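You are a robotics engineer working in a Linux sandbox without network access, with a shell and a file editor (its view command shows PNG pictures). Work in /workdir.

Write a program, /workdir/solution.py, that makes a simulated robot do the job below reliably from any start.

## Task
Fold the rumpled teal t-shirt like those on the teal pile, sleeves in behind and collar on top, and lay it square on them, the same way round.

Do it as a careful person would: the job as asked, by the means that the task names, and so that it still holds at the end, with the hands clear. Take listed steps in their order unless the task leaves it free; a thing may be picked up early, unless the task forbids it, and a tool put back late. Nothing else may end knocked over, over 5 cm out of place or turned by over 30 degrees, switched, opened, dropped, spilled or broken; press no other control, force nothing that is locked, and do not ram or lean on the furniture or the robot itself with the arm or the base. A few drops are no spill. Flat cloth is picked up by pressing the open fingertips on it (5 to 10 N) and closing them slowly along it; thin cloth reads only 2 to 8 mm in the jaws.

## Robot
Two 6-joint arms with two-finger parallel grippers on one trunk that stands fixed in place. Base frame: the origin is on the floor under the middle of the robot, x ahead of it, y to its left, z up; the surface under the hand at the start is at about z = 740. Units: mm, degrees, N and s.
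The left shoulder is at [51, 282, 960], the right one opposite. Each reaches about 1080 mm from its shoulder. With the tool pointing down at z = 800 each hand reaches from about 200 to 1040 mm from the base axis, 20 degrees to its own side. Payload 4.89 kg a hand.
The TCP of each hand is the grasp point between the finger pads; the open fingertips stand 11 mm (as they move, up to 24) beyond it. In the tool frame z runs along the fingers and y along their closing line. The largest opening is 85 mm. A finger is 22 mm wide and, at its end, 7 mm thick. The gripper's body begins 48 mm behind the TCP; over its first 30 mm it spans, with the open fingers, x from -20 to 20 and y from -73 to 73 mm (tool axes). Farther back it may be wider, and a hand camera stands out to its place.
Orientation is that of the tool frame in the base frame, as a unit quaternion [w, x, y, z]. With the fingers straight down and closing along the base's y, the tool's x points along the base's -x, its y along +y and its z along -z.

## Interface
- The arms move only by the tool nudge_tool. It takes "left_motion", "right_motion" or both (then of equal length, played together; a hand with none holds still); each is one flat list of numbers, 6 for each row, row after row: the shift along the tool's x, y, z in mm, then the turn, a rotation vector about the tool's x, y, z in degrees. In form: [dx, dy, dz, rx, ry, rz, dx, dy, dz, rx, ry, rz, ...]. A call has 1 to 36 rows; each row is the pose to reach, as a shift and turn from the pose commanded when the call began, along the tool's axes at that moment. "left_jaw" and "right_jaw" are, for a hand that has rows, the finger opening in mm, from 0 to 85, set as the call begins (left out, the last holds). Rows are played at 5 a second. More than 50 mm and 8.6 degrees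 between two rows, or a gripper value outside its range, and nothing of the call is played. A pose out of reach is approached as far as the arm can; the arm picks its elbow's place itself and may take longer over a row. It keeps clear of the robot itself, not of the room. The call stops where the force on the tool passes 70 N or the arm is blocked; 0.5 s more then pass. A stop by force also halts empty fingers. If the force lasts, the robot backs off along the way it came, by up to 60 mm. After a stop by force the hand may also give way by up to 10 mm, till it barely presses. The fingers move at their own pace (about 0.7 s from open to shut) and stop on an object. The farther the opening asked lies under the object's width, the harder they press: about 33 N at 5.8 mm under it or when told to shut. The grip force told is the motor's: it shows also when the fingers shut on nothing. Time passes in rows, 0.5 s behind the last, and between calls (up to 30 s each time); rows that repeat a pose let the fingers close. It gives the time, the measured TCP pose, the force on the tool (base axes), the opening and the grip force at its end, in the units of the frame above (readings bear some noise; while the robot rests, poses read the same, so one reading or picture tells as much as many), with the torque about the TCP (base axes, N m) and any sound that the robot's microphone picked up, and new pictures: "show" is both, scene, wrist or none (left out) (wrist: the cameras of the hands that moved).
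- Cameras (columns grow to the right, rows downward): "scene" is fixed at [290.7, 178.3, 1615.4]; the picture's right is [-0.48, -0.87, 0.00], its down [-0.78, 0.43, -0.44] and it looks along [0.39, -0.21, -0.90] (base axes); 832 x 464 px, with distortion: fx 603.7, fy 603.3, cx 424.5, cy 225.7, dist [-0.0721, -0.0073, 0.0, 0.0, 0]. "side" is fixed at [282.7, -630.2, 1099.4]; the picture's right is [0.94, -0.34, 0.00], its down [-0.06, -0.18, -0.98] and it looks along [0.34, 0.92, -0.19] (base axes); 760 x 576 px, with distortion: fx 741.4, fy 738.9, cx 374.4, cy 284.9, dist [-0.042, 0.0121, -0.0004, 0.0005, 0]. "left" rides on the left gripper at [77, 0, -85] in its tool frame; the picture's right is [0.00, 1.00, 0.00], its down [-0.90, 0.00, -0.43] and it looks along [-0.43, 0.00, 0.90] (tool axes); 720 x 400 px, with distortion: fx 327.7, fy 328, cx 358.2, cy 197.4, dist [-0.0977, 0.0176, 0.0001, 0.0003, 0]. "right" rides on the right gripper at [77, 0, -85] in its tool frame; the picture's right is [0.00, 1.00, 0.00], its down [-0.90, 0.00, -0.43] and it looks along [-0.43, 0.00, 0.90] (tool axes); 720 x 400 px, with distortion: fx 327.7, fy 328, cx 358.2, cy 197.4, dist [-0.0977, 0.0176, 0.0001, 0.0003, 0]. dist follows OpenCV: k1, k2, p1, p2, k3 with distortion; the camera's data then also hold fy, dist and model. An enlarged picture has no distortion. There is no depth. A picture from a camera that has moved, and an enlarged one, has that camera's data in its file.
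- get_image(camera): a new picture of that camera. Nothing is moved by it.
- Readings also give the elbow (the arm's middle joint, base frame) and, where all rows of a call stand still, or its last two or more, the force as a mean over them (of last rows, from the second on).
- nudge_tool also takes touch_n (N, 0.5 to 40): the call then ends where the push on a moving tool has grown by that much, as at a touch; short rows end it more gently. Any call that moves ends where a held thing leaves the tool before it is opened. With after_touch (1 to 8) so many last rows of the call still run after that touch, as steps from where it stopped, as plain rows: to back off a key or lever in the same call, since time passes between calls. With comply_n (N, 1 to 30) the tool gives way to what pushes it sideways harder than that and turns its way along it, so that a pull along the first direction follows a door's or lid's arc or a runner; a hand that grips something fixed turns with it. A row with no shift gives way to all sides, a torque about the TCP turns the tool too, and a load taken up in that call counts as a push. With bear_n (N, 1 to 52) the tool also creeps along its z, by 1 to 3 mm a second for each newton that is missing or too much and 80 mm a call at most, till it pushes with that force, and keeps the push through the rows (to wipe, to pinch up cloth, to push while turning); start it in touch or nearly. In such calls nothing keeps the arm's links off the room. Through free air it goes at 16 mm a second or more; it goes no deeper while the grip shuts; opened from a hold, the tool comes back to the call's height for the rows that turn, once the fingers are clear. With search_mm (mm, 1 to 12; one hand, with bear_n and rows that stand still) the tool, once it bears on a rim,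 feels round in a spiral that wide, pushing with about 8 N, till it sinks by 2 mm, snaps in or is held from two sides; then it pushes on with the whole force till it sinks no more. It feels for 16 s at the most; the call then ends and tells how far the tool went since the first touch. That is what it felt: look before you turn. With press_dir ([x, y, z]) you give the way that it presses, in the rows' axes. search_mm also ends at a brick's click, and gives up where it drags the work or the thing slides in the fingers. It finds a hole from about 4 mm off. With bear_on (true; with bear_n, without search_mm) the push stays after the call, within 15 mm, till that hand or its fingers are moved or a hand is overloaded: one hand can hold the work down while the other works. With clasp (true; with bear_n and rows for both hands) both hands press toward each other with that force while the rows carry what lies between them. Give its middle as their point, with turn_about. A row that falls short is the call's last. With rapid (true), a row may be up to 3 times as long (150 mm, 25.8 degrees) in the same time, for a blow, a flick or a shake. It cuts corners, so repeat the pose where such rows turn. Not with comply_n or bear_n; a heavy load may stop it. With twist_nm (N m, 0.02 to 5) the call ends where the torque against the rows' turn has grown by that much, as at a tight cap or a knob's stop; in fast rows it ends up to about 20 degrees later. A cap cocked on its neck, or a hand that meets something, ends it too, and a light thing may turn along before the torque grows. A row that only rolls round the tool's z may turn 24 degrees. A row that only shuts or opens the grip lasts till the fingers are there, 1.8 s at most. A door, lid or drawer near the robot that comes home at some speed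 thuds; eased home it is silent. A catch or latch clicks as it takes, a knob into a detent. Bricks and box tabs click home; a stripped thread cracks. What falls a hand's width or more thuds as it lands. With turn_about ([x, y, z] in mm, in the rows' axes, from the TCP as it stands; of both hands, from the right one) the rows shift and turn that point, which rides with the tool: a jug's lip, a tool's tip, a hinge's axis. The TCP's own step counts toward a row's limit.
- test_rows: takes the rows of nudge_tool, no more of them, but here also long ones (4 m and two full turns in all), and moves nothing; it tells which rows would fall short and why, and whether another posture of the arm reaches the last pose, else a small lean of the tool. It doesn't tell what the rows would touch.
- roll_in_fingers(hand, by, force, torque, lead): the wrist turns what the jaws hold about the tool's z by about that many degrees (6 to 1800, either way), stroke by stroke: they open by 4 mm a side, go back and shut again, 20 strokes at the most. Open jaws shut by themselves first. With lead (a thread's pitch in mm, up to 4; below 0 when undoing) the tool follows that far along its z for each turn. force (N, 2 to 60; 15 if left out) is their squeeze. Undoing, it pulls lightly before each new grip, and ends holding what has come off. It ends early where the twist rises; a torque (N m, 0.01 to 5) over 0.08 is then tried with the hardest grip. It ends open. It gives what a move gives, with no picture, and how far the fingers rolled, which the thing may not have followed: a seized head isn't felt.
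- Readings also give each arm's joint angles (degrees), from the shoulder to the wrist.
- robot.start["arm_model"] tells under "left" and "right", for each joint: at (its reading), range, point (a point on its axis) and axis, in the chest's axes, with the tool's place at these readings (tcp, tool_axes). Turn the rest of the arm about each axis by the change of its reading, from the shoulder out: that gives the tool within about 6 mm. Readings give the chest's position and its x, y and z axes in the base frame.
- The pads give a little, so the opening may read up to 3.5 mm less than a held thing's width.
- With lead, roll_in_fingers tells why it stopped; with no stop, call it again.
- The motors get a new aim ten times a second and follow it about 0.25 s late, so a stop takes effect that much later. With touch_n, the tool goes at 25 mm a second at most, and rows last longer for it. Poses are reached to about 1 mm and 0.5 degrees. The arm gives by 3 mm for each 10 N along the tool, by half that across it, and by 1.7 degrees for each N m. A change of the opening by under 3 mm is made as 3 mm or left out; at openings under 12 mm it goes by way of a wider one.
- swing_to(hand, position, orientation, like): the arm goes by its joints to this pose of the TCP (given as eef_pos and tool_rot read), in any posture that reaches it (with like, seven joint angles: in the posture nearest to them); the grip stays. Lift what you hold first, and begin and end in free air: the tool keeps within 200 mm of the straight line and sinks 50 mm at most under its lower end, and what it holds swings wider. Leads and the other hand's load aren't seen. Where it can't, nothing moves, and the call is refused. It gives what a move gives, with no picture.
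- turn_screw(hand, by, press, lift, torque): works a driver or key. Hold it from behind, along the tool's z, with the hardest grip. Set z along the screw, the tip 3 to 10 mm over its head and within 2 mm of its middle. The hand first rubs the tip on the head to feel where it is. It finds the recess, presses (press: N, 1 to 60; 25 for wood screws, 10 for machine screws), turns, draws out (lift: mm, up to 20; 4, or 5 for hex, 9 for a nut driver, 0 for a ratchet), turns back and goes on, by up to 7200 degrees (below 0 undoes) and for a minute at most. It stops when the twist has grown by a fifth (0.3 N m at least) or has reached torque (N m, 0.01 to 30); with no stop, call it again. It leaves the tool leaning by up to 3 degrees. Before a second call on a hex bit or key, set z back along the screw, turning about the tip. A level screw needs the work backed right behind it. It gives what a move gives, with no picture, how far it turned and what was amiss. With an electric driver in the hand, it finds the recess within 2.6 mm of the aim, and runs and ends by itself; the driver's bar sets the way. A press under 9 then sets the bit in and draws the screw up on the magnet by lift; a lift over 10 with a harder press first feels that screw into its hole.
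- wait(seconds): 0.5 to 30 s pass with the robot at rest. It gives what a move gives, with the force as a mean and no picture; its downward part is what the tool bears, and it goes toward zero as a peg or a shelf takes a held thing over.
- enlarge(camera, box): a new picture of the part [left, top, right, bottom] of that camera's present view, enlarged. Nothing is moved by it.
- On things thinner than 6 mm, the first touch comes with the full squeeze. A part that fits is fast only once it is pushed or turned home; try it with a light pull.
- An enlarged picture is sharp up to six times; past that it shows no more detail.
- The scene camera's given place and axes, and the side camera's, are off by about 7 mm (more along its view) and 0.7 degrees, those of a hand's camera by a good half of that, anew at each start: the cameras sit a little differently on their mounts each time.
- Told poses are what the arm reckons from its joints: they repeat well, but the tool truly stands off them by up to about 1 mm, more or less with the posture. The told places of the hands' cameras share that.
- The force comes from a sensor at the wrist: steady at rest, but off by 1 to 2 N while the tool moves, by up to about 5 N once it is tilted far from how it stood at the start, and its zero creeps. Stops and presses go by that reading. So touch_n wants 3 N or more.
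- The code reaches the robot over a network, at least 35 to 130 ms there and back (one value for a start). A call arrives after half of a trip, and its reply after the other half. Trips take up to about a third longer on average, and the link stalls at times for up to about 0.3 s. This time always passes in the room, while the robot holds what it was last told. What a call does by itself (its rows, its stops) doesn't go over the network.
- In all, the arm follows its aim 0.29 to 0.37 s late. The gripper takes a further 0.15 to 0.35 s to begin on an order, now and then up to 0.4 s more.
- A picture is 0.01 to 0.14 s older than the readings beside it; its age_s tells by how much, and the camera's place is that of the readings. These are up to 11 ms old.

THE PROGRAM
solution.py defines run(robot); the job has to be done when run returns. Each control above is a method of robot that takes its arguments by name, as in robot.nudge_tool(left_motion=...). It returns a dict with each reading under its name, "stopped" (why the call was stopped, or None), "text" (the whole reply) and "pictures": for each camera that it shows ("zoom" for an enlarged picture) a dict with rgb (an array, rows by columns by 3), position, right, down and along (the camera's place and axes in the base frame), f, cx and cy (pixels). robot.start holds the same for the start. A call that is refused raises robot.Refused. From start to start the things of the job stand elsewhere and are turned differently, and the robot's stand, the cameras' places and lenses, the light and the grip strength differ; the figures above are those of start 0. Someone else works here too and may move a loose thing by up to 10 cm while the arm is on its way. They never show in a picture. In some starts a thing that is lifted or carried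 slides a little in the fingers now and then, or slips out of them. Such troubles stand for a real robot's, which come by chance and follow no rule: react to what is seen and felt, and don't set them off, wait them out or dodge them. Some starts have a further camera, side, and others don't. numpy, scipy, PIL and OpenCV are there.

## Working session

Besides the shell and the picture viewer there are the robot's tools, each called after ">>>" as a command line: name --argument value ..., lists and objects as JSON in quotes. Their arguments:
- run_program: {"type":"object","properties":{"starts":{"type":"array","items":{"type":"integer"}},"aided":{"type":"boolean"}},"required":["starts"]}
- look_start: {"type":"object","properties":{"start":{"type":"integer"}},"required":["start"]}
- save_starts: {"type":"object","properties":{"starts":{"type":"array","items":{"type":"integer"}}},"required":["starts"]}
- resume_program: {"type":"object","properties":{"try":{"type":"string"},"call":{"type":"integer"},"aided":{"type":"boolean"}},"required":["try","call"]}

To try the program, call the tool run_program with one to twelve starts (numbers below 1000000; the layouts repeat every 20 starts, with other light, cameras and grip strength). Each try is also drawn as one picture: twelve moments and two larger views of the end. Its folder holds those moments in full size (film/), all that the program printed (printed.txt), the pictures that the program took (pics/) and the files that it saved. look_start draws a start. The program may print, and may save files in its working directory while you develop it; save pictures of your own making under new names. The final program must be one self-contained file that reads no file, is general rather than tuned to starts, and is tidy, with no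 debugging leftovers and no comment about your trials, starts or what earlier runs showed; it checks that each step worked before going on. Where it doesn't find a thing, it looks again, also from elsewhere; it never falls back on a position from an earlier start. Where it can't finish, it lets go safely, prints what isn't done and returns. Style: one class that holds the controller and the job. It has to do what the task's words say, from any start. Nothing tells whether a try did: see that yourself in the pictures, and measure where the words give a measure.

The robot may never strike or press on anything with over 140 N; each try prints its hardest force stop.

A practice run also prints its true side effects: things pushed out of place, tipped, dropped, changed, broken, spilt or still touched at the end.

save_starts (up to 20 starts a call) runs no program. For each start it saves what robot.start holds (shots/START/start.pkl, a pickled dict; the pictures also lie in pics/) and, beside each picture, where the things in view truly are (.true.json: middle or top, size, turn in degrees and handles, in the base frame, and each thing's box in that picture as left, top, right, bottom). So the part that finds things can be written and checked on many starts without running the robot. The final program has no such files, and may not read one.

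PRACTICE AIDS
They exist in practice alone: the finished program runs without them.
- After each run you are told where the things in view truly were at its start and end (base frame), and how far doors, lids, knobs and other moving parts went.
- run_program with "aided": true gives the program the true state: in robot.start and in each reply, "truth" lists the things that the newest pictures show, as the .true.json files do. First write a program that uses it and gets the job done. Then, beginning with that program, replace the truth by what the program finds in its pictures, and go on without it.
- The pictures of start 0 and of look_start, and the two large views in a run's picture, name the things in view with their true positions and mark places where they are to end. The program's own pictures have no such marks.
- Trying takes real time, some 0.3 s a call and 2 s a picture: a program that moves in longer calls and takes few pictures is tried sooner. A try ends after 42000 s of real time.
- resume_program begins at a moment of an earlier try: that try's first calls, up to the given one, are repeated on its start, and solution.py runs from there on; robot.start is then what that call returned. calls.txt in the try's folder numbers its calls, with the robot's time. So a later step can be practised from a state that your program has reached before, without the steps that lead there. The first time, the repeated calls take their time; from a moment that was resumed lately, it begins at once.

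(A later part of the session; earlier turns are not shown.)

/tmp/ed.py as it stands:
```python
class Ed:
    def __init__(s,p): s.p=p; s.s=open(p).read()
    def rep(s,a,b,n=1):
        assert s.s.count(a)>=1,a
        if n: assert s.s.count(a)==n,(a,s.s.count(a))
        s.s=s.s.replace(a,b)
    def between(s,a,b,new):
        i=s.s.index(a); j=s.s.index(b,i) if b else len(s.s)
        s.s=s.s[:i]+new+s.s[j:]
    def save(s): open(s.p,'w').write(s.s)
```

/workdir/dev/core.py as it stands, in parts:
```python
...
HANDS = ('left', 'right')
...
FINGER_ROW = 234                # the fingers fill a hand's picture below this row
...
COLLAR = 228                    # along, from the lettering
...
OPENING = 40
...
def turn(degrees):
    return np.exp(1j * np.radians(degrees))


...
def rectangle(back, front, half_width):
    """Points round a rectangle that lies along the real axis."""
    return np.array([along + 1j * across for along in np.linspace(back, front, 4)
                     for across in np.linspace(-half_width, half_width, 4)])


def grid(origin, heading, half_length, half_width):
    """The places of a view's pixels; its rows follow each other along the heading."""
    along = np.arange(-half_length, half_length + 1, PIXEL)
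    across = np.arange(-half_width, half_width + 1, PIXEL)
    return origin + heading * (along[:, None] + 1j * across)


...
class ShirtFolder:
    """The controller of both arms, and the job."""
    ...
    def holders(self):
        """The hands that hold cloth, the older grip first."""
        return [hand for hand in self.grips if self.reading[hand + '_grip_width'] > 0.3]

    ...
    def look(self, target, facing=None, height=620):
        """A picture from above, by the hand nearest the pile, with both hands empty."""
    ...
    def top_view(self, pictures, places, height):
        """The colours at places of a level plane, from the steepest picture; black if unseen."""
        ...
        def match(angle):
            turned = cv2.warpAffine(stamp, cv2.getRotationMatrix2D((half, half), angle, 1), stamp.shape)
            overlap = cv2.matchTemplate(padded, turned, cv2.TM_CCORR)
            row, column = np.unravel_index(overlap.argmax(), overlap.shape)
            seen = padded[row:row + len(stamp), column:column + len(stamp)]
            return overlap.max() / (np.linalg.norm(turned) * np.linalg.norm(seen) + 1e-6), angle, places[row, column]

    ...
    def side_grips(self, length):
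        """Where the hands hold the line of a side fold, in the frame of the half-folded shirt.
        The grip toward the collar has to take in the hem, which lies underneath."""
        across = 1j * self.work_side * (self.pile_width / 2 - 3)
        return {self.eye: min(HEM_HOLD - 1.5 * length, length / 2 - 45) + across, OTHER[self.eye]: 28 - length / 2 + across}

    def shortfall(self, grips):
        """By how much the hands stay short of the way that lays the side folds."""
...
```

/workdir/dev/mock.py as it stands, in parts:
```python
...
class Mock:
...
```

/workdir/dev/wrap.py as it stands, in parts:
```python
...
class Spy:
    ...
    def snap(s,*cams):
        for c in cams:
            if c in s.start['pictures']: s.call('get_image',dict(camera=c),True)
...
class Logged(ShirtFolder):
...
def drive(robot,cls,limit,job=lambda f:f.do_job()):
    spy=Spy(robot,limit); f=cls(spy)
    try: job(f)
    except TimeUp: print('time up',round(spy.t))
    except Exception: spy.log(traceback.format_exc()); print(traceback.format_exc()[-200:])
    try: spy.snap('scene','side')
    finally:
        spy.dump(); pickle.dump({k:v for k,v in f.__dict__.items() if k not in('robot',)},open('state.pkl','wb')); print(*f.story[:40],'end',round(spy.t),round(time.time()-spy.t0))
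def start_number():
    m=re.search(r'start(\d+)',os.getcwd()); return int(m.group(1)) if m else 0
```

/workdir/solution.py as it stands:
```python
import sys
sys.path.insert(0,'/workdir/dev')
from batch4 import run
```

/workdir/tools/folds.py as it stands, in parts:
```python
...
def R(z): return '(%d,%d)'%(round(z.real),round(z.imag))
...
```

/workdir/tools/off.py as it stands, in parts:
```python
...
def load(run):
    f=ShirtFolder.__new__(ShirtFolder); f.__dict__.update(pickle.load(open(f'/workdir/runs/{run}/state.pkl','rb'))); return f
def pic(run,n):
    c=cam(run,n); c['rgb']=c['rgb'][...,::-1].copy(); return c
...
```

```bash
cd /workdir; cp dev/wrap.py dev/wrap_b4.py; python3 - <<'EOF'
import sys; sys.path.insert(0,'/tmp')
from ed import Ed
e=Ed('dev/wrap.py')
e.between('class Logged(ShirtFolder):','def drive(','''class Logged(ShirtFolder):
    V={}; story=[]
    def log(s,*a): s.robot.log('  ',*a)
    def tell(s,x): s.story.append(x); s.log('STORY',x)
    def holding(s): return any(0.3<s.reading[h+'_grip_width']<20 for h in HANDS)
    def move(s,*st,**k):
        if s.V.get('split') and k.get('speed')==250 and len(st)>4:
            n=len(st)//3
            for part in (st[:n],st[n:2*n],st[2*n:]): super().move(*part,**dict(k,ramp=0.2)); s.robot.snap('side','scene')
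            return {}
        o=super().move(*st,**k)
        if s.holding() and k.get('speed')in(250,350,380,400) or k.get('speed')==90: s.robot.snap('side','scene')
        return o
    def plan(s,*a):
        o,h=super().plan(*a); s.log('plan',R(o),R(np.angle(h,deg=True))); return o,h
    def find_corner(s,*a):
        t,i=super().find_corner(*a); s.log('corner',R(t),R(np.angle(i,deg=True))); return t,i
    def see_end(s,*a):
        p,t=super().see_end(*a); s.log('end',R(t),'expected',R(a[1])); return p,t
    def pull_taut(s,*a):
        o=super().pull_taut(*a); s.log('TAUT',round(o),s.holders()); s.story.append('T%d'%o); s.robot.snap('side','scene'); return o
    def take_heap(s): s.tell('heap'); return super().take_heap()
    def take_tail(s): s.tell('tail'); return super().take_tail()
    def take_from_pile(s): s.tell('frompile'); return super().take_from_pile()
    def fold_in_half(s,*a):
        s.tell('half'); o=super().fold_in_half(*a); s.robot.snap('side','scene'); return o
    def fold_onto_pile(s,m,h,l):
        s.log('half fold at',R(m),R(np.angle(h,deg=True)),'length',round(l),'pile',round(s.pile_length),'short',s.shortfall(s.side_grips(l))); s.tell('L%d'%l); s.tell('pile')
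        super().fold_onto_pile(m,h,l); s.robot.snap('side','scene')
    def pinch(s,g,opening=OPENING,level=0):
        super().pinch(g,opening,level)
        if opening>70: s.tell('w%.1f/%.1f'%tuple(s.reading[h+'_grip_width'] for h in HANDS))
    def slide_pile(s,d): s.tell('slide%d'%d); super().slide_pile(d)
    def see_pile(s,*a,**k):
        o=super().see_pile(*a,**k); s.log('pile seen',R(o[0]),round(np.angle(o[1],deg=True),1),round(float(o[2]),2)); return o
    def lies_face_down(s,c):
        o=super().lies_face_down(c); s.tell('down' if o else 'up'); return o
    def note(s,t):
        super().note(t); s.log('TROUBLE',t); x='!'+str(t)[:28]
        if s.story.count(x)<2: s.story.append(x)
        s.robot.snap('side','scene')
    def find_hem(s,*a):
        o=ShirtFolder.find_hem(*a); s.log('hem',o and {h:R(p) for h,p in o.items()})
        if o: s.story.append('hem')
        return o
    def shoulder_grip(s,pts,side):
        if side<0: s.log('top edge',[round(pts.real[abs(pts.imag-a)<3].max(initial=-999)) for a in range(-320,321,40)])
        o=super().shoulder_grip(pts,side); s.log('grip',R(o)); return o
    def match_print(s,*a,**k):
        t=s.last_match=super().match_print(*a,**k); s.log('match',R(t[0]),round(np.angle(t[1],deg=True),1),round(float(t[2]),2)); return t
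    def inspect(s):
        o=super().inspect(); p,h,sc=s.last_match; off=(p+COLLAR*h-s.pile)/s.pile_heading-s.pile_length/2
        s.log('OFFSET',R(off),round(np.angle(h/s.pile_heading,deg=True),1),round(float(sc),2),o); s.tell('off%s/%.0f/%.2f'%(R(off),np.angle(h/s.pile_heading,deg=True),sc)); return o
    def survey(s):
        super().survey(); s.log('survey',round(s.table,1),round(s.pile_top,1),R(s.pile),round(np.angle(s.pile_heading,deg=True),1),round(s.pile_length),round(s.pile_width),R(s.pile_print),np.round(s.eye_error,1))
    def let_go(s):
        s.log('LET GO')
        if time.time()-s.robot.t0>s.V.get('last_start',1e9): raise TimeUp
        super().let_go()
''')
e.save()
EOF
cat tools/ends.py tools/off.py tools/halves.py tools/folds.py tools/lg.py tools/vs.py; ls runs | tail -30
```

```text
"""ends.py batch : top views of the final pile"""
import sys,glob
sys.path.insert(0,'/workdir/tools')
from off import *
T=[]
for d in sorted(glob.glob(f'/workdir/runs/{sys.argv[1]}_*')):
    run=d.split('/')[-1]; f=load(run)
    L=[i for i in index(run) if i[0].endswith('left.jpg') and i[1] in ('look',)]
    if len(L)<3: continue
    P=[pic(run,i[0][1:-4]) for i in L[-3:]]
    places=grid(f.pile['middle'],f.pile['heading'],260,220)
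    v=f.top_view(P[:1],places,f.pile_top+8)
    v=np.uint8(np.clip(v*1.5,0,255))[::-1,::-1,::-1].copy(); v=cv2.resize(v,None,fx=1.7,fy=1.7,interpolation=cv2.INTER_CUBIC)
    k=.85; cv2.rectangle(v,(int((220-143)*k),int((260-186)*k)),(int((220+143)*k),int((260+186)*k)),(0,0,255),1)
    cv2.putText(v,run,(3,14),0,.5,(0,0,255),1); T.append(v)
save(T,5)
import sys,pickle,numpy as np,cv2
sys.path.insert(0,'/workdir/dev'); sys.path.insert(0,'/workdir/tools')
from core import *
from top import cam
def load(run):
    f=ShirtFolder.__new__(ShirtFolder); f.__dict__.update(pickle.load(open(f'/workdir/runs/{run}/state.pkl','rb'))); return f
def pic(run,n):
    c=cam(run,n); c['rgb']=c['rgb'][...,::-1].copy(); return c
def index(run): return pickle.load(open(f'/workdir/runs/{run}/index.pkl','rb'))
def centre(c):
    p=np.array(c['position']); r=np.array(c['along'])+np.array(c['down'])*(117-c['cy'])/c['f']; q=p+r*(744-p[2])/r[2]; return complex(*q[:2])
def tile(f,c,mid,marks,label,hl=240,hw=400,z=4):
    v=np.uint8(np.clip(f.top_view([c],grid(mid,1,hl,hw),z)*1.3,0,255))[::-1,::-1,::-1].copy()
    for p,col in marks: cv2.circle(v,(int((mid.imag+hw-p.imag)/2),int((mid.real+hl-p.real)/2)),4,col,-1)
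    cv2.putText(v,label,(3,12),0,.45,(0,0,255),1); return v
def save(T,n,name='/workdir/view/a.png'):
    T=T+[0*T[0]]*(-len(T)%n); cv2.imwrite(name,np.vstack([np.hstack(T[i:i+n]) for i in range(0,len(T),n)]))
"""halves.py kind runs : top views in the lettering's frame (kind: top or half)"""
import sys,glob,re
sys.path.insert(0,'/workdir/tools')
from off import *
def C(s): return complex(s.strip('()'))
T=[]; kind=sys.argv[1]
for d in sorted(sum((glob.glob('/workdir/runs/'+a) for a in sys.argv[2:]),[])):
    run=d.split('/')[-1]; f=load(run); truth=None
    for l in open(d+'/log.txt'):
        m=re.match(r'\[(\d+)\|(\d+)\|([\d.]+)\]\s*(.*)',l)
        if not m: continue
        t=m[4]; w=t.split()
        if w[0]=='TRUTH': truth=eval(t[t.index('{'):])
        elif w[0]=='match': frame=(C(w[1]),turn(float(w[2])))
        elif w[0]=='fit': frame=(C(w[2]),turn(float(w[3])))
        elif t.startswith('half fold' if kind=='half' else 'top edge'):
            c=pic(run,int(m[1])); c['position']=np.array(c['position'])
            e=f.eye_error*unit(complex(*(-np.array(c['down']))[:2])); c['position']-=[e.real,e.imag,0]
            v=f.top_view([c],grid(frame[0]+50*frame[1],frame[1],230,320),4); v=np.uint8(np.clip(v*1.5,0,255))[::-1,::-1,::-1].copy(); k=.72; v=cv2.resize(v,None,fx=2*k,fy=2*k,interpolation=cv2.INTER_CUBIC)
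            P=lambda z:(int((320-z.imag)*k),int((280-z.real)*k))
            cv2.rectangle(v,P(255+143j),P(-105-143j),(0,0,255),1)
            if truth:
                for q,col in zip(truth['own_corners'],((255,0,0),(255,0,0),(0,255,255),(0,255,255))): cv2.circle(v,P((complex(*q[:2])-frame[0])/frame[1]),3,col,-1)
            cv2.putText(v,run+' '+m[1],(3,14),0,.5,(0,0,255),1); T.append(v)
save(T,4)
"""folds.py runs : truth in the lettering's frame at the top lay, after the half fold, at the end"""
import sys,re,glob,numpy as np
def C(s): return complex(s.strip('()'))
def R(z): return '(%d,%d)'%(round(z.real),round(z.imag))
for d in sorted(sum((glob.glob('/workdir/runs/'+a) for a in sys.argv[1:]),[])):
    print('==',d[14:]); T=None; frame=None; plan=None
    def show(tag,fr):
        if T: print('  ',tag,'hem',*[R((complex(*c[:2])-fr[0])/fr[1]) for c in T['own_corners'][:2]],'sl',*[R((complex(*c[:2])-fr[0])/fr[1]) for c in T['own_corners'][2:]],'neck',R((complex(*T['neck'][:2])-fr[0])/fr[1]),round(T['neck'][2]))
    for l in open(d+'/log.txt'):
        m=re.match(r'\[(\d+)\|(\d+)\|([\d.]+)\]\s*(.*)',l)
        if not m: continue
        t=m[4]; w=t.split()
        if w[0]=='TRUTH': T=eval(t[t.index('{'):])
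        elif w[0]=='plan': plan=(C(w[1]),np.exp(1j*np.radians(float(w[2]))))
        elif w[0]=='match': frame=(C(w[1]),np.exp(1j*np.radians(float(w[2])))); sc=w[3]
        elif w[0]=='fit': frame=(C(w[2]),np.exp(1j*np.radians(float(w[3])))); sc='fit'+w[1]
        elif t.startswith('top edge'):
            print(' ',m[1],'top: lettering at',R((frame[0]-plan[0])/plan[1]),round(np.angle(-frame[1]/plan[1],deg=True)),sc,t[9:].replace(' ','').replace('-999','_')); show('top',frame); g=[]
        elif w[0]=='grip': g.append(w[1])
        elif t.startswith('half fold'):
            print(' ',m[1],'grips',*g,'half: lettering at',R((frame[0]-plan[0])/plan[1]),round(np.angle(frame[1]/plan[1],deg=True)),sc,'fold',w[2]); show('half',frame)
        elif t.startswith('half top'): print('   ',t[14:].replace(' ','').replace('-999','_'))
        elif w[0]=='OFFSET': show('end '+w[1]+w[2],frame)
import sys,re
run=sys.argv[1]; a,b=int(sys.argv[2]),int(sys.argv[3]); 
for l in open(f'/workdir/runs/{run}/log.txt'):
    m=re.match(r'\[(\d+)\|(\d+)\|([\d.]+)\](.*)',l)
    if not m: print(l.rstrip()[:200]); continue
    if not a<=int(m[1])<=b: continue
    t=m[4]
    if 'TRUTH' in t:
        if len(sys.argv)>4:
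            d=eval(t[t.index('{'):]); print(m[1],'   T',[[round(v) for v in c] for c in d['own_corners']],[round(v) for v in d['neck']],d.get('lies_open'))
        continue
    t=re.sub(r'take_\w+|fold_in_half|fold_onto_pile',lambda k:k[0].split('_')[-1],t).replace(', ',',').replace('','')
    print(m[1],m[3],t.strip()[:230])
"""vs.py run first last cams cols w : sheet of logged pictures"""
import sys,pickle,os
sys.path.insert(0,'/workdir/tools')
from sheet import sheet
def pick(run,a,b,cams):
    idx=pickle.load(open(f'/workdir/runs/{run}/index.pkl','rb'))
    return [(f'/workdir/runs/{run}/{n}',f'{run[4:]} {n[1:-4]} {w[:24]}') for n,w,t,c in idx if a<=int(n[1:4])<=b and n[5:-4] in cams]
if __name__=='__main__':
    run,a,b,cams,cols,w=sys.argv[1:7]; L=pick(run,int(a),int(b),cams.split(','))
    sheet([f for f,_ in L],sys.argv[7] if len(sys.argv)>7 else '/workdir/view/a.png',int(cols),int(w),[l for _,l in L]); print(len(L))
008_start2
008_start4
008_start5
008_start7
008_start8
008_start9
009_start60
009_start61
009_start62
009_start63
009_start65
009_start66
009_start67
009_start68
009_start70
009_start73
009_start74
009_start77
010_start80
010_start81
010_start82
010_start84
010_start85
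010_start86
010_start87
010_start88
010_start90
010_start93
010_start94
010_start97
```

```bash
cd /workdir; cat > dev/batch5.py <<'EOF'
from wrap import *
VAR={0:dict(),1:dict(),2:dict(hold=20),3:dict(),5:dict(hold=20),6:dict(hold=20),7:dict(left=1),8:dict(),10:dict(),13:dict(hold=20),14:dict(),17:dict(hold=20)}
class F(Logged):
    def side_grips(s,length):
        g=super().side_grips(length); g[s.eye]+=s.V.get('hold',0); return g
    def close_views(s):
        h=s.pile_heading
        try:
            for along in (110,-110): s.look(s.pile+along*h,h,380)
        except RuntimeError as t: s.log(t)
    def inspect(s):
        o=super().inspect(); s.close_views(); s.tell('t%d'%s.reading['t'])
        if o: s.tell('faults:'+','.join(x.split()[1] for x in o))
        return o or ['again']
    def note(s,t):
        super().note(t)
        if t=='again': s.setbacks-=1
    def do_job(s):
        s.setbacks=s.V.get('left',0); super().do_job()
def run(robot):
    F.V=dict(VAR.get(start_number()%20,VAR[0]))
    drive(robot,F,10000)
EOF
cat > /tmp/m3.py <<'EOF'
import sys,os; sys.path.insert(0,'/workdir/dev'); os.makedirs('/tmp/mk',exist_ok=True); os.chdir('/tmp/mk')
import importlib,mockrun,wrap; B=importlib.import_module(sys.argv[1])
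from mock import Mock
class Sp(wrap.Spy):
    def __getattr__(s,n): return getattr(s.r,n) if n in('P','E','draw','d','stage') else super().__getattr__(n)
    def __setattr__(s,n,v): setattr(s.r,n,v) if n in('stage','taut','on') else object.__setattr__(s,n,v)
    def snap(s,*c): pass
class G(mockrun.F,B.F):
    def note(s,t): B.F.note(s,t)
for k in map(int,sys.argv[2:]):
    m=Mock(k); G.V=B.VAR[k]; f=G(Sp(m,1e9)); f.story=[]; f.times=[]; f.plans=[]; f.flip=bool(G.V.get('left')); f.lat=0; f.n=0; m.stage='survey'
    f.do_job(); print(k,*f.story,round(m.d['t']),{' '.join(a):b for a,b in m.warn.items() if b[0]>5 and a[0]!='survey'})
EOF
time python3 /tmp/m3.py batch5 7 6; printf "import sys\nsys.path.insert(0,'/workdir/dev')\nfrom batch5 import run\n" > solution.py
```

```text
Setback: again
Setback: again
Not done: again
7 heap tail T780 T718 hem T504 down half T386 L354 pile w2.0/2.0 off(-1-2j)/0/0.99 t154 !again frompile tail T780 T718 hem T504 down half T386 L354 pile w2.0/2.0 off(-1-2j)/0/0.99 t279 !again frompile tail T780 T718 hem T504 down half T387 L354 pile w2.0/2.0 off(-1-2j)/0/0.99 t403 405 {}
Setback: again
Setback: again
Not done: again
6 heap tail T780 T718 hem T504 up half T387 slide-110 L354 pile w2.0/2.0 off(-4-2j)/0/1.00 t159 slide106 !again frompile tail T781 T718 hem T504 up half T386 slide-110 L354 pile w2.0/2.0 off(-4-2j)/0/0.99 t298 slide107 !again frompile tail T780 T718 hem T504 up half T386 slide-105 L354 pile w2.0/2.0 off(-4-2j)/0/1.00 t437 slide101 448 {}
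real	0m24.326s
user	0m24.245s
sys	0m0.791s
```

>>> run_program --starts '[100,101,102,103,105,106,107,108,110,113,114,117]' --aided true

```text
start 100: the program ran to its end; ended at 262 s after 172 calls; force stops 0; side effects: shirt is still touched; picture: runs/011_start100/film.png
truly, at the start (base frame, mm): teal t-shirt middle [675.0, -2.0, 779.0], its own corners (two of the hem, then the upper outer ends) [[587.0, 97.0, 742.0], [644.0, 37.0, 742.0], [631.0, -55.0, 741.0], [664.0, 143.0, 741.0]], the middle of its top edge [776.0, -69.0, 742.0], 14% lying open; folded teal t-shirt middle [650.0, 386.0, 769.0], turned -89.0 degrees; folded teal t-shirt middle [656.0, 378.0, 749.0], turned -91.0 degrees; orange remover bottle middle [730.0, -470.0, 790.0], turned -90.0 degrees; green tape roll middle [662.0, -505.0, 749.0], turned -90.0 degrees; yellow cloth middle [528.0, -504.0, 762.0], its own corners [[473.0, -500.0, 741.0], [504.0, -613.0, 741.0], [477.0, -513.0, 794.0], [563.0, -360.0, 741.0]], 26% lying open
truly, at the end (base frame, mm): teal t-shirt middle [492.0, -39.0, 1200.0], its own corners (two of the hem, then the upper outer ends) [[490.0, -353.0, 1039.0], [481.0, -325.0, 1411.0], [455.0, 71.0, 1256.0], [536.0, 145.0, 955.0]], the middle of its top edge [437.0, 144.0, 1320.0], 18% lying open
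Setback: it sticks out
time up 262
heap tail T785 T722 hem T459 up half T362 L352 pile w8.3/7.7 off(-1+8j)/1/0.91 t180 faults:sticks !it sticks out frompile tail T659 T587 hem end 262 10043

start 101: the program ran to its end; ended at 299 s after 181 calls; force stops 0; side effects: shirt is still touched; picture: runs/011_start101/film.png
truly, at the start (base frame, mm): teal t-shirt middle [564.0, 389.0, 779.0], its own corners (two of the hem, then the upper outer ends) [[443.0, 443.0, 742.0], [519.0, 412.0, 742.0], [546.0, 322.0, 741.0], [494.0, 517.0, 741.0]], the middle of its top edge [684.0, 370.0, 742.0], 14% lying open; yellow cloth middle [478.0, -154.0, 762.0], its own corners [[423.0, -150.0, 741.0], [454.0, -263.0, 741.0], [427.0, -163.0, 794.0], [513.0, -9.0, 741.0]], 26% lying open; folded teal t-shirt middle [600.0, 736.0, 769.0], turned -89.0 degrees; folded teal t-shirt middle [606.0, 728.0, 749.0], turned -91.0 degrees
truly, at the end (base frame, mm): teal t-shirt middle [658.0, 310.0, 758.0], its own corners (two of the hem, then the upper outer ends) [[834.0, 20.0, 767.0], [477.0, -12.0, 742.0], [417.0, 373.0, 741.0], [840.0, 502.0, 855.0]], the middle of its top edge [591.0, 510.0, 742.0], 67% lying open; folded teal t-shirt middle [603.0, 730.0, 769.0], turned -89.0 degrees; folded teal t-shirt middle [609.0, 732.0, 749.0], turned -92.0 degrees
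Setback: its print is creased or hidden; its collar is not over that of the pile; it lies askew; it sticks out
Setback: the right hand fell short
time up 298
heap tail T817 T721 hem T454 up half T362 slide-255 L363 pile w8.0/10.8 off(-6+48j)/8/0.82 t205 faults:print,collar,lies,sticks slide250 !its print is creased or hidd frompile tail T753 T569 !the right hand fell short end 298 10136

start 102: the program ran to its end; ended at 265 s after 171 calls; force stops 0; side effects: shirt is still touched; picture: runs/011_start102/film.png
truly, at the start (base frame, mm): teal t-shirt middle [393.0, -30.0, 779.0], its own corners (two of the hem, then the upper outer ends) [[285.0, 47.0, 742.0], [354.0, 2.0, 742.0], [362.0, -92.0, 741.0], [350.0, 109.0, 741.0]], the middle of its top edge [506.0, -72.0, 742.0], 14% lying open; folded teal t-shirt middle [450.0, 386.0, 769.0], turned -89.0 degrees; folded teal t-shirt middle [456.0, 378.0, 749.0], turned -91.0 degrees; orange remover bottle middle [530.0, -470.0, 790.0], turned -90.0 degrees
truly, at the end (base frame, mm): teal t-shirt middle [677.0, -283.0, 875.0], its own corners (two of the hem, then the upper outer ends) [[719.0, -299.0, 1092.0], [728.0, -263.0, 960.0], [533.0, -109.0, 741.0], [811.0, -352.0, 751.0]], the middle of its top edge [639.0, -186.0, 744.0], 15% lying open; orange remover bottle middle [530.0, -470.0, 790.0], turned -90.0 degrees; green tape roll middle [462.0, -505.0, 749.0], turned -90.0 degrees; yellow cloth middle [327.0, -503.0, 761.0], its own corners [[273.0, -500.0, 741.0], [304.0, -613.0, 741.0], [276.0, -514.0, 793.0], [351.0, -357.0, 741.0]], 26% lying open
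Setback: again
time up 265
heap tail T808 T744 hem T456 up half T399 L358 pile w8.0/8.4 off(-3+8j)/1/0.95 t175 !again frompile tail tail tail tail end 265 10058

start 103: the program ran to its end; ended at 278 s after 172 calls; force stops 0; side effects: shirt is still touched; picture: runs/011_start103/film.png
truly, at the start (base frame, mm): teal t-shirt middle [743.0, 203.0, 779.0], its own corners (two of the hem, then the upper outer ends) [[617.0, 242.0, 742.0], [696.0, 220.0, 742.0], [733.0, 134.0, 741.0], [659.0, 321.0, 741.0]], the middle of its top edge [864.0, 198.0, 742.0], 14% lying open; yellow cloth middle [628.0, -304.0, 762.0], its own corners [[573.0, -300.0, 741.0], [604.0, -413.0, 741.0], [577.0, -314.0, 794.0], [663.0, -160.0, 741.0]], 26% lying open; orange remover bottle middle [830.0, -270.0, 790.0], turned -90.0 degrees; green tape roll middle [762.0, -305.0, 749.0], turned -90.0 degrees; red dust blower middle [750.0, -395.0, 800.0], turned -90.0 degrees; folded teal t-shirt middle [750.0, 586.0, 769.0], turned -89.0 degrees; blue spray bottle middle [830.0, -400.0, 799.0], turned -90.0 degrees; folded teal t-shirt middle [756.0, 578.0, 749.0], turned -91.0 degrees
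truly, at the end (base frame, mm): teal t-shirt middle [562.0, 158.0, 1141.0], its own corners (two of the hem, then the upper outer ends) [[536.0, -43.0, 1438.0], [507.0, -36.0, 1011.0], [561.0, 257.0, 758.0], [529.0, 315.0, 1429.0]], the middle of its top edge [517.0, 340.0, 1080.0], 12% lying open
Setback: stopped in row 3 (left hand): the held thing left the tool; the commanded pose is now the measured one
Setback: its collar is not over that of the pile; it sticks out
time up 278
heap tail T773 T726 hem T488 up half T429 slide-180 L354 pile w7.3/7.3 off(-22+28j)/6/0.91 t204 faults:collar,sticks slide174 !stopped in row 3 (left hand) !its collar is not over that  frompile tail T678 end 278 10063

start 105: the program ran to its end; ended at 267 s after 173 calls; force stops 0; side effects: shirt is still touched; picture: runs/011_start105/film.png
truly, at the start (base frame, mm): teal t-shirt middle [593.0, -7.0, 779.0], its own corners (two of the hem, then the upper outer ends) [[461.0, 0.0, 742.0], [543.0, -2.0, 742.0], [600.0, -76.0, 741.0], [482.0, 87.0, 741.0]], the middle of its top edge [712.0, 17.0, 742.0], 14% lying open; folded teal t-shirt middle [650.0, 386.0, 769.0], turned -89.0 degrees; orange remover bottle middle [730.0, -470.0, 790.0], turned -90.0 degrees; folded teal t-shirt middle [656.0, 378.0, 749.0], turned -91.0 degrees; green tape roll middle [662.0, -505.0, 749.0], turned -90.0 degrees; yellow cloth middle [528.0, -504.0, 762.0], its own corners [[473.0, -500.0, 741.0], [504.0, -613.0, 741.0], [477.0, -513.0, 794.0], [563.0, -360.0, 741.0]], 26% lying open; red dust blower middle [650.0, -595.0, 800.0], turned -90.0 degrees; blue spray bottle middle [730.0, -600.0, 799.0], turned -90.0 degrees
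truly, at the end (base frame, mm): teal t-shirt middle [476.0, -132.0, 1282.0], its own corners (two of the hem, then the upper outer ends) [[473.0, 197.0, 1395.0], [537.0, 73.0, 1119.0], [468.0, -372.0, 1134.0], [513.0, -264.0, 1300.0]], the middle of its top edge [496.0, -387.0, 1437.0], 23% lying open
Setback: a shoulder does not lie flat
time up 267
heap tail T800 T722 hem T467 up half !a shoulder does not lie flat heap tail T745 T617 T768 tail end 267 10060

start 106: the program ran to its end; ended at 232 s after 146 calls; force stops 0; side effects: shirt is still touched; picture: runs/011_start106/film.png
truly, at the start (base frame, mm): teal t-shirt middle [604.0, 124.0, 779.0], its own corners (two of the hem, then the upper outer ends) [[478.0, 164.0, 742.0], [557.0, 142.0, 742.0], [593.0, 56.0, 741.0], [521.0, 243.0, 741.0]], the middle of its top edge [725.0, 118.0, 742.0], 14% lying open; folded teal t-shirt middle [700.0, 536.0, 769.0], turned -89.0 degrees; folded teal t-shirt middle [706.0, 528.0, 749.0], turned -91.0 degrees; yellow cloth middle [578.0, -354.0, 762.0], its own corners [[523.0, -350.0, 741.0], [554.0, -463.0, 741.0], [527.0, -364.0, 794.0], [613.0, -210.0, 741.0]], 26% lying open; orange remover bottle middle [780.0, -320.0, 790.0], turned -90.0 degrees; green tape roll middle [712.0, -355.0, 749.0], turned -90.0 degrees; red dust blower middle [700.0, -445.0, 800.0], turned -90.0 degrees
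truly, at the end (base frame, mm): teal t-shirt middle [887.0, 100.0, 751.0], its own corners (two of the hem, then the upper outer ends) [[575.0, -125.0, 763.0], [654.0, 240.0, 742.0], [980.0, 289.0, 775.0], [961.0, -165.0, 753.0]], the middle of its top edge [963.0, 156.0, 749.0], 55% lying open; yellow cloth middle [578.0, -354.0, 762.0], its own corners [[523.0, -350.0, 741.0], [554.0, -463.0, 741.0], [527.0, -363.0, 794.0], [613.0, -210.0, 741.0]], 26% lying open; green tape roll middle [712.0, -355.0, 749.0], turned -90.0 degrees; orange remover bottle middle [780.0, -320.0, 790.0], turned -90.0 degrees; folded teal t-shirt middle [706.0, 528.0, 749.0], turned -91.0 degrees; folded teal t-shirt middle [700.0, 536.0, 769.0], turned -89.0 degrees; red dust blower middle [700.0, -445.0, 800.0], turned -90.0 degrees; blue spray bottle middle [780.0, -450.0, 799.0], turned -90.0 degrees
time up 232
heap tail T729 tail T753 T454 up hem T558 T738 T572 hem end 232 10116

start 107: the program ran to its end; ended at 268 s after 178 calls; force stops 0; side effects: shirt is still touched; picture: runs/011_start107/film.png
truly, at the start (base frame, mm): teal t-shirt middle [582.0, -16.0, 779.0], its own corners (two of the hem, then the upper outer ends) [[453.0, 16.0, 742.0], [534.0, -1.0, 742.0], [575.0, -85.0, 741.0], [491.0, 97.0, 741.0]], the middle of its top edge [703.0, -14.0, 742.0], 14% lying open; folded teal t-shirt middle [650.0, 386.0, 769.0], turned -89.0 degrees; folded teal t-shirt middle [656.0, 378.0, 749.0], turned -91.0 degrees
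truly, at the end (base frame, mm): teal t-shirt middle [962.0, 88.0, 980.0], its own corners (two of the hem, then the upper outer ends) [[1047.0, 101.0, 842.0], [1007.0, 76.0, 1115.0], [1044.0, 105.0, 977.0], [1012.0, 82.0, 767.0]], the middle of its top edge [1024.0, 138.0, 1129.0], 8% lying open
Setback: again
time up 268
heap tail T807 T729 hem T454 down half T408 half T333 half T347 L352 pile w7.6/7.2 off(-0+12j)/2/0.93 t246 !again frompile tail end 268 10029

start 108: the program ran to its end; ended at 265 s after 174 calls; force stops 0; side effects: shirt is still touched; picture: runs/011_start108/film.png
truly, at the start (base frame, mm): teal t-shirt middle [603.0, -21.0, 779.0], its own corners (two of the hem, then the upper outer ends) [[510.0, 73.0, 742.0], [570.0, 16.0, 742.0], [561.0, -77.0, 741.0], [585.0, 123.0, 741.0]], the middle of its top edge [708.0, -83.0, 742.0], 14% lying open; orange remover bottle middle [730.0, -470.0, 790.0], turned -90.0 degrees; folded teal t-shirt middle [650.0, 386.0, 769.0], turned -89.0 degrees; green tape roll middle [662.0, -505.0, 749.0], turned -90.0 degrees; folded teal t-shirt middle [656.0, 378.0, 749.0], turned -91.0 degrees; yellow cloth middle [528.0, -504.0, 762.0], its own corners [[473.0, -500.0, 741.0], [504.0, -613.0, 741.0], [477.0, -513.0, 794.0], [563.0, -360.0, 741.0]], 26% lying open; red dust blower middle [650.0, -595.0, 800.0], turned -90.0 degrees; blue spray bottle middle [730.0, -600.0, 799.0], turned -90.0 degrees
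truly, at the end (base frame, mm): teal t-shirt middle [716.0, -48.0, 756.0], its own corners (two of the hem, then the upper outer ends) [[849.0, -316.0, 750.0], [558.0, -386.0, 744.0], [468.0, -8.0, 741.0], [878.0, 157.0, 863.0]], the middle of its top edge [629.0, 179.0, 742.0], 70% lying open; folded teal t-shirt middle [650.0, 386.0, 769.0], turned -89.0 degrees; folded teal t-shirt middle [656.0, 378.0, 749.0], turned -91.0 degrees
Setback: it sticks out
time up 264
heap tail T791 T726 hem T485 up half T441 L370 pile w7.2/8.8 off(-6+8j)/2/0.86 t181 faults:sticks !it sticks out frompile tail T731 T554 end 264 10319

start 110: the program ran to its end; ended at 259 s after 176 calls; force stops 0; side effects: shirt is still touched; picture: runs/011_start110/film.png
truly, at the start (base frame, mm): teal t-shirt middle [718.0, -34.0, 779.0], its own corners (two of the hem, then the upper outer ends) [[596.0, 17.0, 742.0], [673.0, -13.0, 742.0], [700.0, -102.0, 741.0], [646.0, 92.0, 741.0]], the middle of its top edge [838.0, -52.0, 742.0], 14% lying open
truly, at the end (base frame, mm): teal t-shirt middle [950.0, -20.0, 761.0], its own corners (two of the hem, then the upper outer ends) [[976.0, -341.0, 779.0], [867.0, -245.0, 742.0], [985.0, 165.0, 741.0], [811.0, -29.0, 741.0]], the middle of its top edge [998.0, 185.0, 742.0], 30% lying open; orange remover bottle middle [880.0, -470.0, 790.0], turned -90.0 degrees; green tape roll middle [812.0, -505.0, 749.0], turned -90.0 degrees; blue spray bottle middle [880.0, -600.0, 799.0], turned -90.0 degrees; red dust blower middle [800.0, -595.0, 800.0], turned -90.0 degrees; leaflet middle [1119.0, -660.0, 873.0], turned -90.0 degrees; yellow cloth middle [678.0, -504.0, 762.0], its own corners [[623.0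, -500.0, 741.0], [654.0, -613.0, 741.0], [627.0, -513.0, 794.0], [711.0, -359.0, 741.0]], 26% lying open; folded teal t-shirt middle [806.0, 378.0, 749.0], turned -91.0 degrees; folded teal t-shirt middle [800.0, 386.0, 769.0], turned -89.0 degrees
Setback: it sticks out
time up 259
heap tail T761 T717 hem T463 up half T350 half T416 L374 pile w7.6/7.3 off(7+18j)/3/0.92 t203 faults:sticks !it sticks out frompile tail T724 end 259 10189

start 113: the program ran to its end; ended at 298 s after 189 calls; force stops 0; side effects: shirt is still touched; picture: runs/011_start113/film.png
truly, at the start (base frame, mm): teal t-shirt middle [659.0, 101.0, 779.0], its own corners (two of the hem, then the upper outer ends) [[537.0, 151.0, 742.0], [614.0, 123.0, 742.0], [643.0, 34.0, 741.0], [586.0, 227.0, 741.0]], the middle of its top edge [780.0, 85.0, 742.0], 14% lying open; folded teal t-shirt middle [750.0, 486.0, 769.0], turned -89.0 degrees; folded teal t-shirt middle [756.0, 478.0, 749.0], turned -91.0 degrees; yellow cloth middle [628.0, -404.0, 762.0], its own corners [[573.0, -400.0, 741.0], [604.0, -513.0, 741.0], [577.0, -414.0, 794.0], [663.0, -260.0, 741.0]], 26% lying open
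truly, at the end (base frame, mm): teal t-shirt middle [988.0, 242.0, 1003.0], its own corners (two of the hem, then the upper outer ends) [[1010.0, 223.0, 794.0], [984.0, 229.0, 980.0], [930.0, 182.0, 962.0], [900.0, 292.0, 764.0]], the middle of its top edge [1051.0, 234.0, 880.0], 10% lying open
Setback: it sticks out
Setback: no corner shows
Setback: the shirt lies out of reach
time up 298
heap tail T726 T581 hem T478 up half T319 slide-75 L342 pile w7.7/8.8 off(-14+16j)/3/0.91 t190 faults:sticks slide74 !it sticks out frompile tail !no corner shows heap tail !the shirt lies out of reach heap tail end 298 10263

start 114: the program ran to its end; ended at 277 s after 184 calls; force stops 0; side effects: shirt is still touched; picture: runs/011_start114/film.png
truly, at the start (base frame, mm): teal t-shirt middle [712.0, 30.0, 779.0], its own corners (two of the hem, then the upper outer ends) [[599.0, 99.0, 742.0], [670.0, 58.0, 742.0], [684.0, -34.0, 741.0], [659.0, 165.0, 741.0]], the middle of its top edge [828.0, -5.0, 742.0], 14% lying open; folded teal t-shirt middle [800.0, 436.0, 769.0], turned -89.0 degrees; yellow cloth middle [678.0, -454.0, 762.0], its own corners [[623.0, -450.0, 741.0], [654.0, -563.0, 741.0], [627.0, -464.0, 794.0], [713.0, -310.0, 741.0]], 26% lying open; folded teal t-shirt middle [806.0, 428.0, 749.0], turned -91.0 degrees
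truly, at the end (base frame, mm): teal t-shirt middle [837.0, -1.0, 759.0], its own corners (two of the hem, then the upper outer ends) [[1042.0, -280.0, 743.0], [812.0, -319.0, 742.0], [561.0, 10.0, 741.0], [1020.0, 195.0, 865.0]], the middle of its top edge [741.0, 223.0, 744.0], 63% lying open; folded teal t-shirt middle [799.0, 427.0, 769.0], turned -92.0 degrees; folded teal t-shirt middle [809.0, 439.0, 749.0], turned -93.0 degrees
Setback: its print is creased or hidden; it sticks out
time up 276
heap tail T778 T708 hem T473 up half T374 slide-60 L350 pile w8.0/8.4 off(-3+20j)/4/0.80 t190 faults:print,sticks slide59 !its print is creased or hidd frompile tail T660 T621 end 276 10070

start 117: the program ran to its end; ended at 281 s after 169 calls; force stops 0; side effects: shirt is still touched; picture: runs/011_start117/film.png
truly, at the start (base frame, mm): teal t-shirt middle [741.0, 40.0, 779.0], its own corners (two of the hem, then the upper outer ends) [[612.0, 67.0, 742.0], [693.0, 53.0, 742.0], [737.0, -30.0, 741.0], [646.0, 150.0, 741.0]], the middle of its top edge [862.0, 46.0, 742.0], 14% lying open; folded teal t-shirt middle [750.0, 436.0, 769.0], turned -89.0 degrees; folded teal t-shirt middle [756.0, 428.0, 749.0], turned -91.0 degrees
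truly, at the end (base frame, mm): teal t-shirt middle [582.0, 20.0, 1142.0], its own corners (two of the hem, then the upper outer ends) [[545.0, -181.0, 1434.0], [536.0, -251.0, 1004.0], [589.0, 124.0, 761.0], [561.0, 161.0, 1425.0]], the middle of its top edge [549.0, 164.0, 1075.0], 12% lying open
Setback: its print is creased or hidden; its collar is not over that of the pile; it lies askew
time up 281
heap tail T780 T604 hem T453 up half T389 slide-30 L369 pile w9.4/8.3 off(-1+40j)/7/0.81 t208 faults:print,collar,lies slide27 !its print is creased or hidd frompile tail T678 end 281 10036
```

```bash
cd /workdir; cp dev/core.py dev/core_b5.py; cat > tools/ends.py <<'EOF'
"""ends.py batch : top views of the pile at each inspection"""
import sys,glob,re
sys.path.insert(0,'/workdir/tools')
from off import *
def inspections(run):
    pile=None; out=[]
    for l in open(f'/workdir/runs/{run}/log.txt'):
        m=re.match(r'\[(\d+)\|(\d+)\|([\d.]+)\]\s*(.*)',l)
        if not m: continue
        w=m[4].split()
        if w[:2]==['pile','seen']: pile=(complex(w[2].strip('()')),turn(float(w[3])))
        if w[0]=='OFFSET': out.append((int(m[1]),pile,m[4]))
    return out
if __name__=='__main__':
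  T=[]
  for d in sorted(glob.glob(f'/workdir/runs/{sys.argv[1]}_*')):
    run=d.split('/')[-1]; f=load(run)
    for n,(P,E),t in inspections(run):
        c=pic(run,n); c['rgb']=c['rgb'][:FINGER_ROW]; e=f.eye_error*f.away; c['position']=np.array(c['position'])-[e.real,e.imag,0]
        v=f.top_view([c],grid(P,E,260,220),f.pile_top+8)
        v=np.uint8(np.clip(v*1.5,0,255))[::-1,::-1,::-1].copy(); v=cv2.resize(v,None,fx=1.9,fy=1.9,interpolation=cv2.INTER_CUBIC)
        k=.95; cv2.rectangle(v,(int((220-143)*k),int((260-186)*k)),(int((220+143)*k),int((260+186)*k)),(0,0,255),1)
        cv2.putText(v,run+' '+t[7:30],(3,14),0,.5,(0,0,255),1); T.append(v)
  save(T,4)
EOF
cat tools/top.py | head -30; python3 tools/ends.py 011
```

```text
import sys,pickle,numpy as np,cv2
sys.path.insert(0,'/workdir/tools')
from geo import ortho
def cam(run,n):
    idx=pickle.load(open(f'/workdir/runs/{run}/index.pkl','rb'))
    name,w,t,c=[i for i in idx if (i[0][1:-4]==n if isinstance(n,str) else int(i[0][1:4])==n)][0]
    return dict(c,rgb=cv2.imread(f'/workdir/runs/{run}/{name}'))
def top(run,n,mid,z=745,h=250,res=1,gain=1.6):
    im=ortho(cam(run,n),mid.real-h,mid.real+h,mid.imag-h,mid.imag+h,z,res); return cv2.convertScaleAbs(im,alpha=gain)
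def px(p,mid,h=250,res=1): return (int((mid.imag+h-p.imag)/res),int((mid.real+h-p.real)/res))
```

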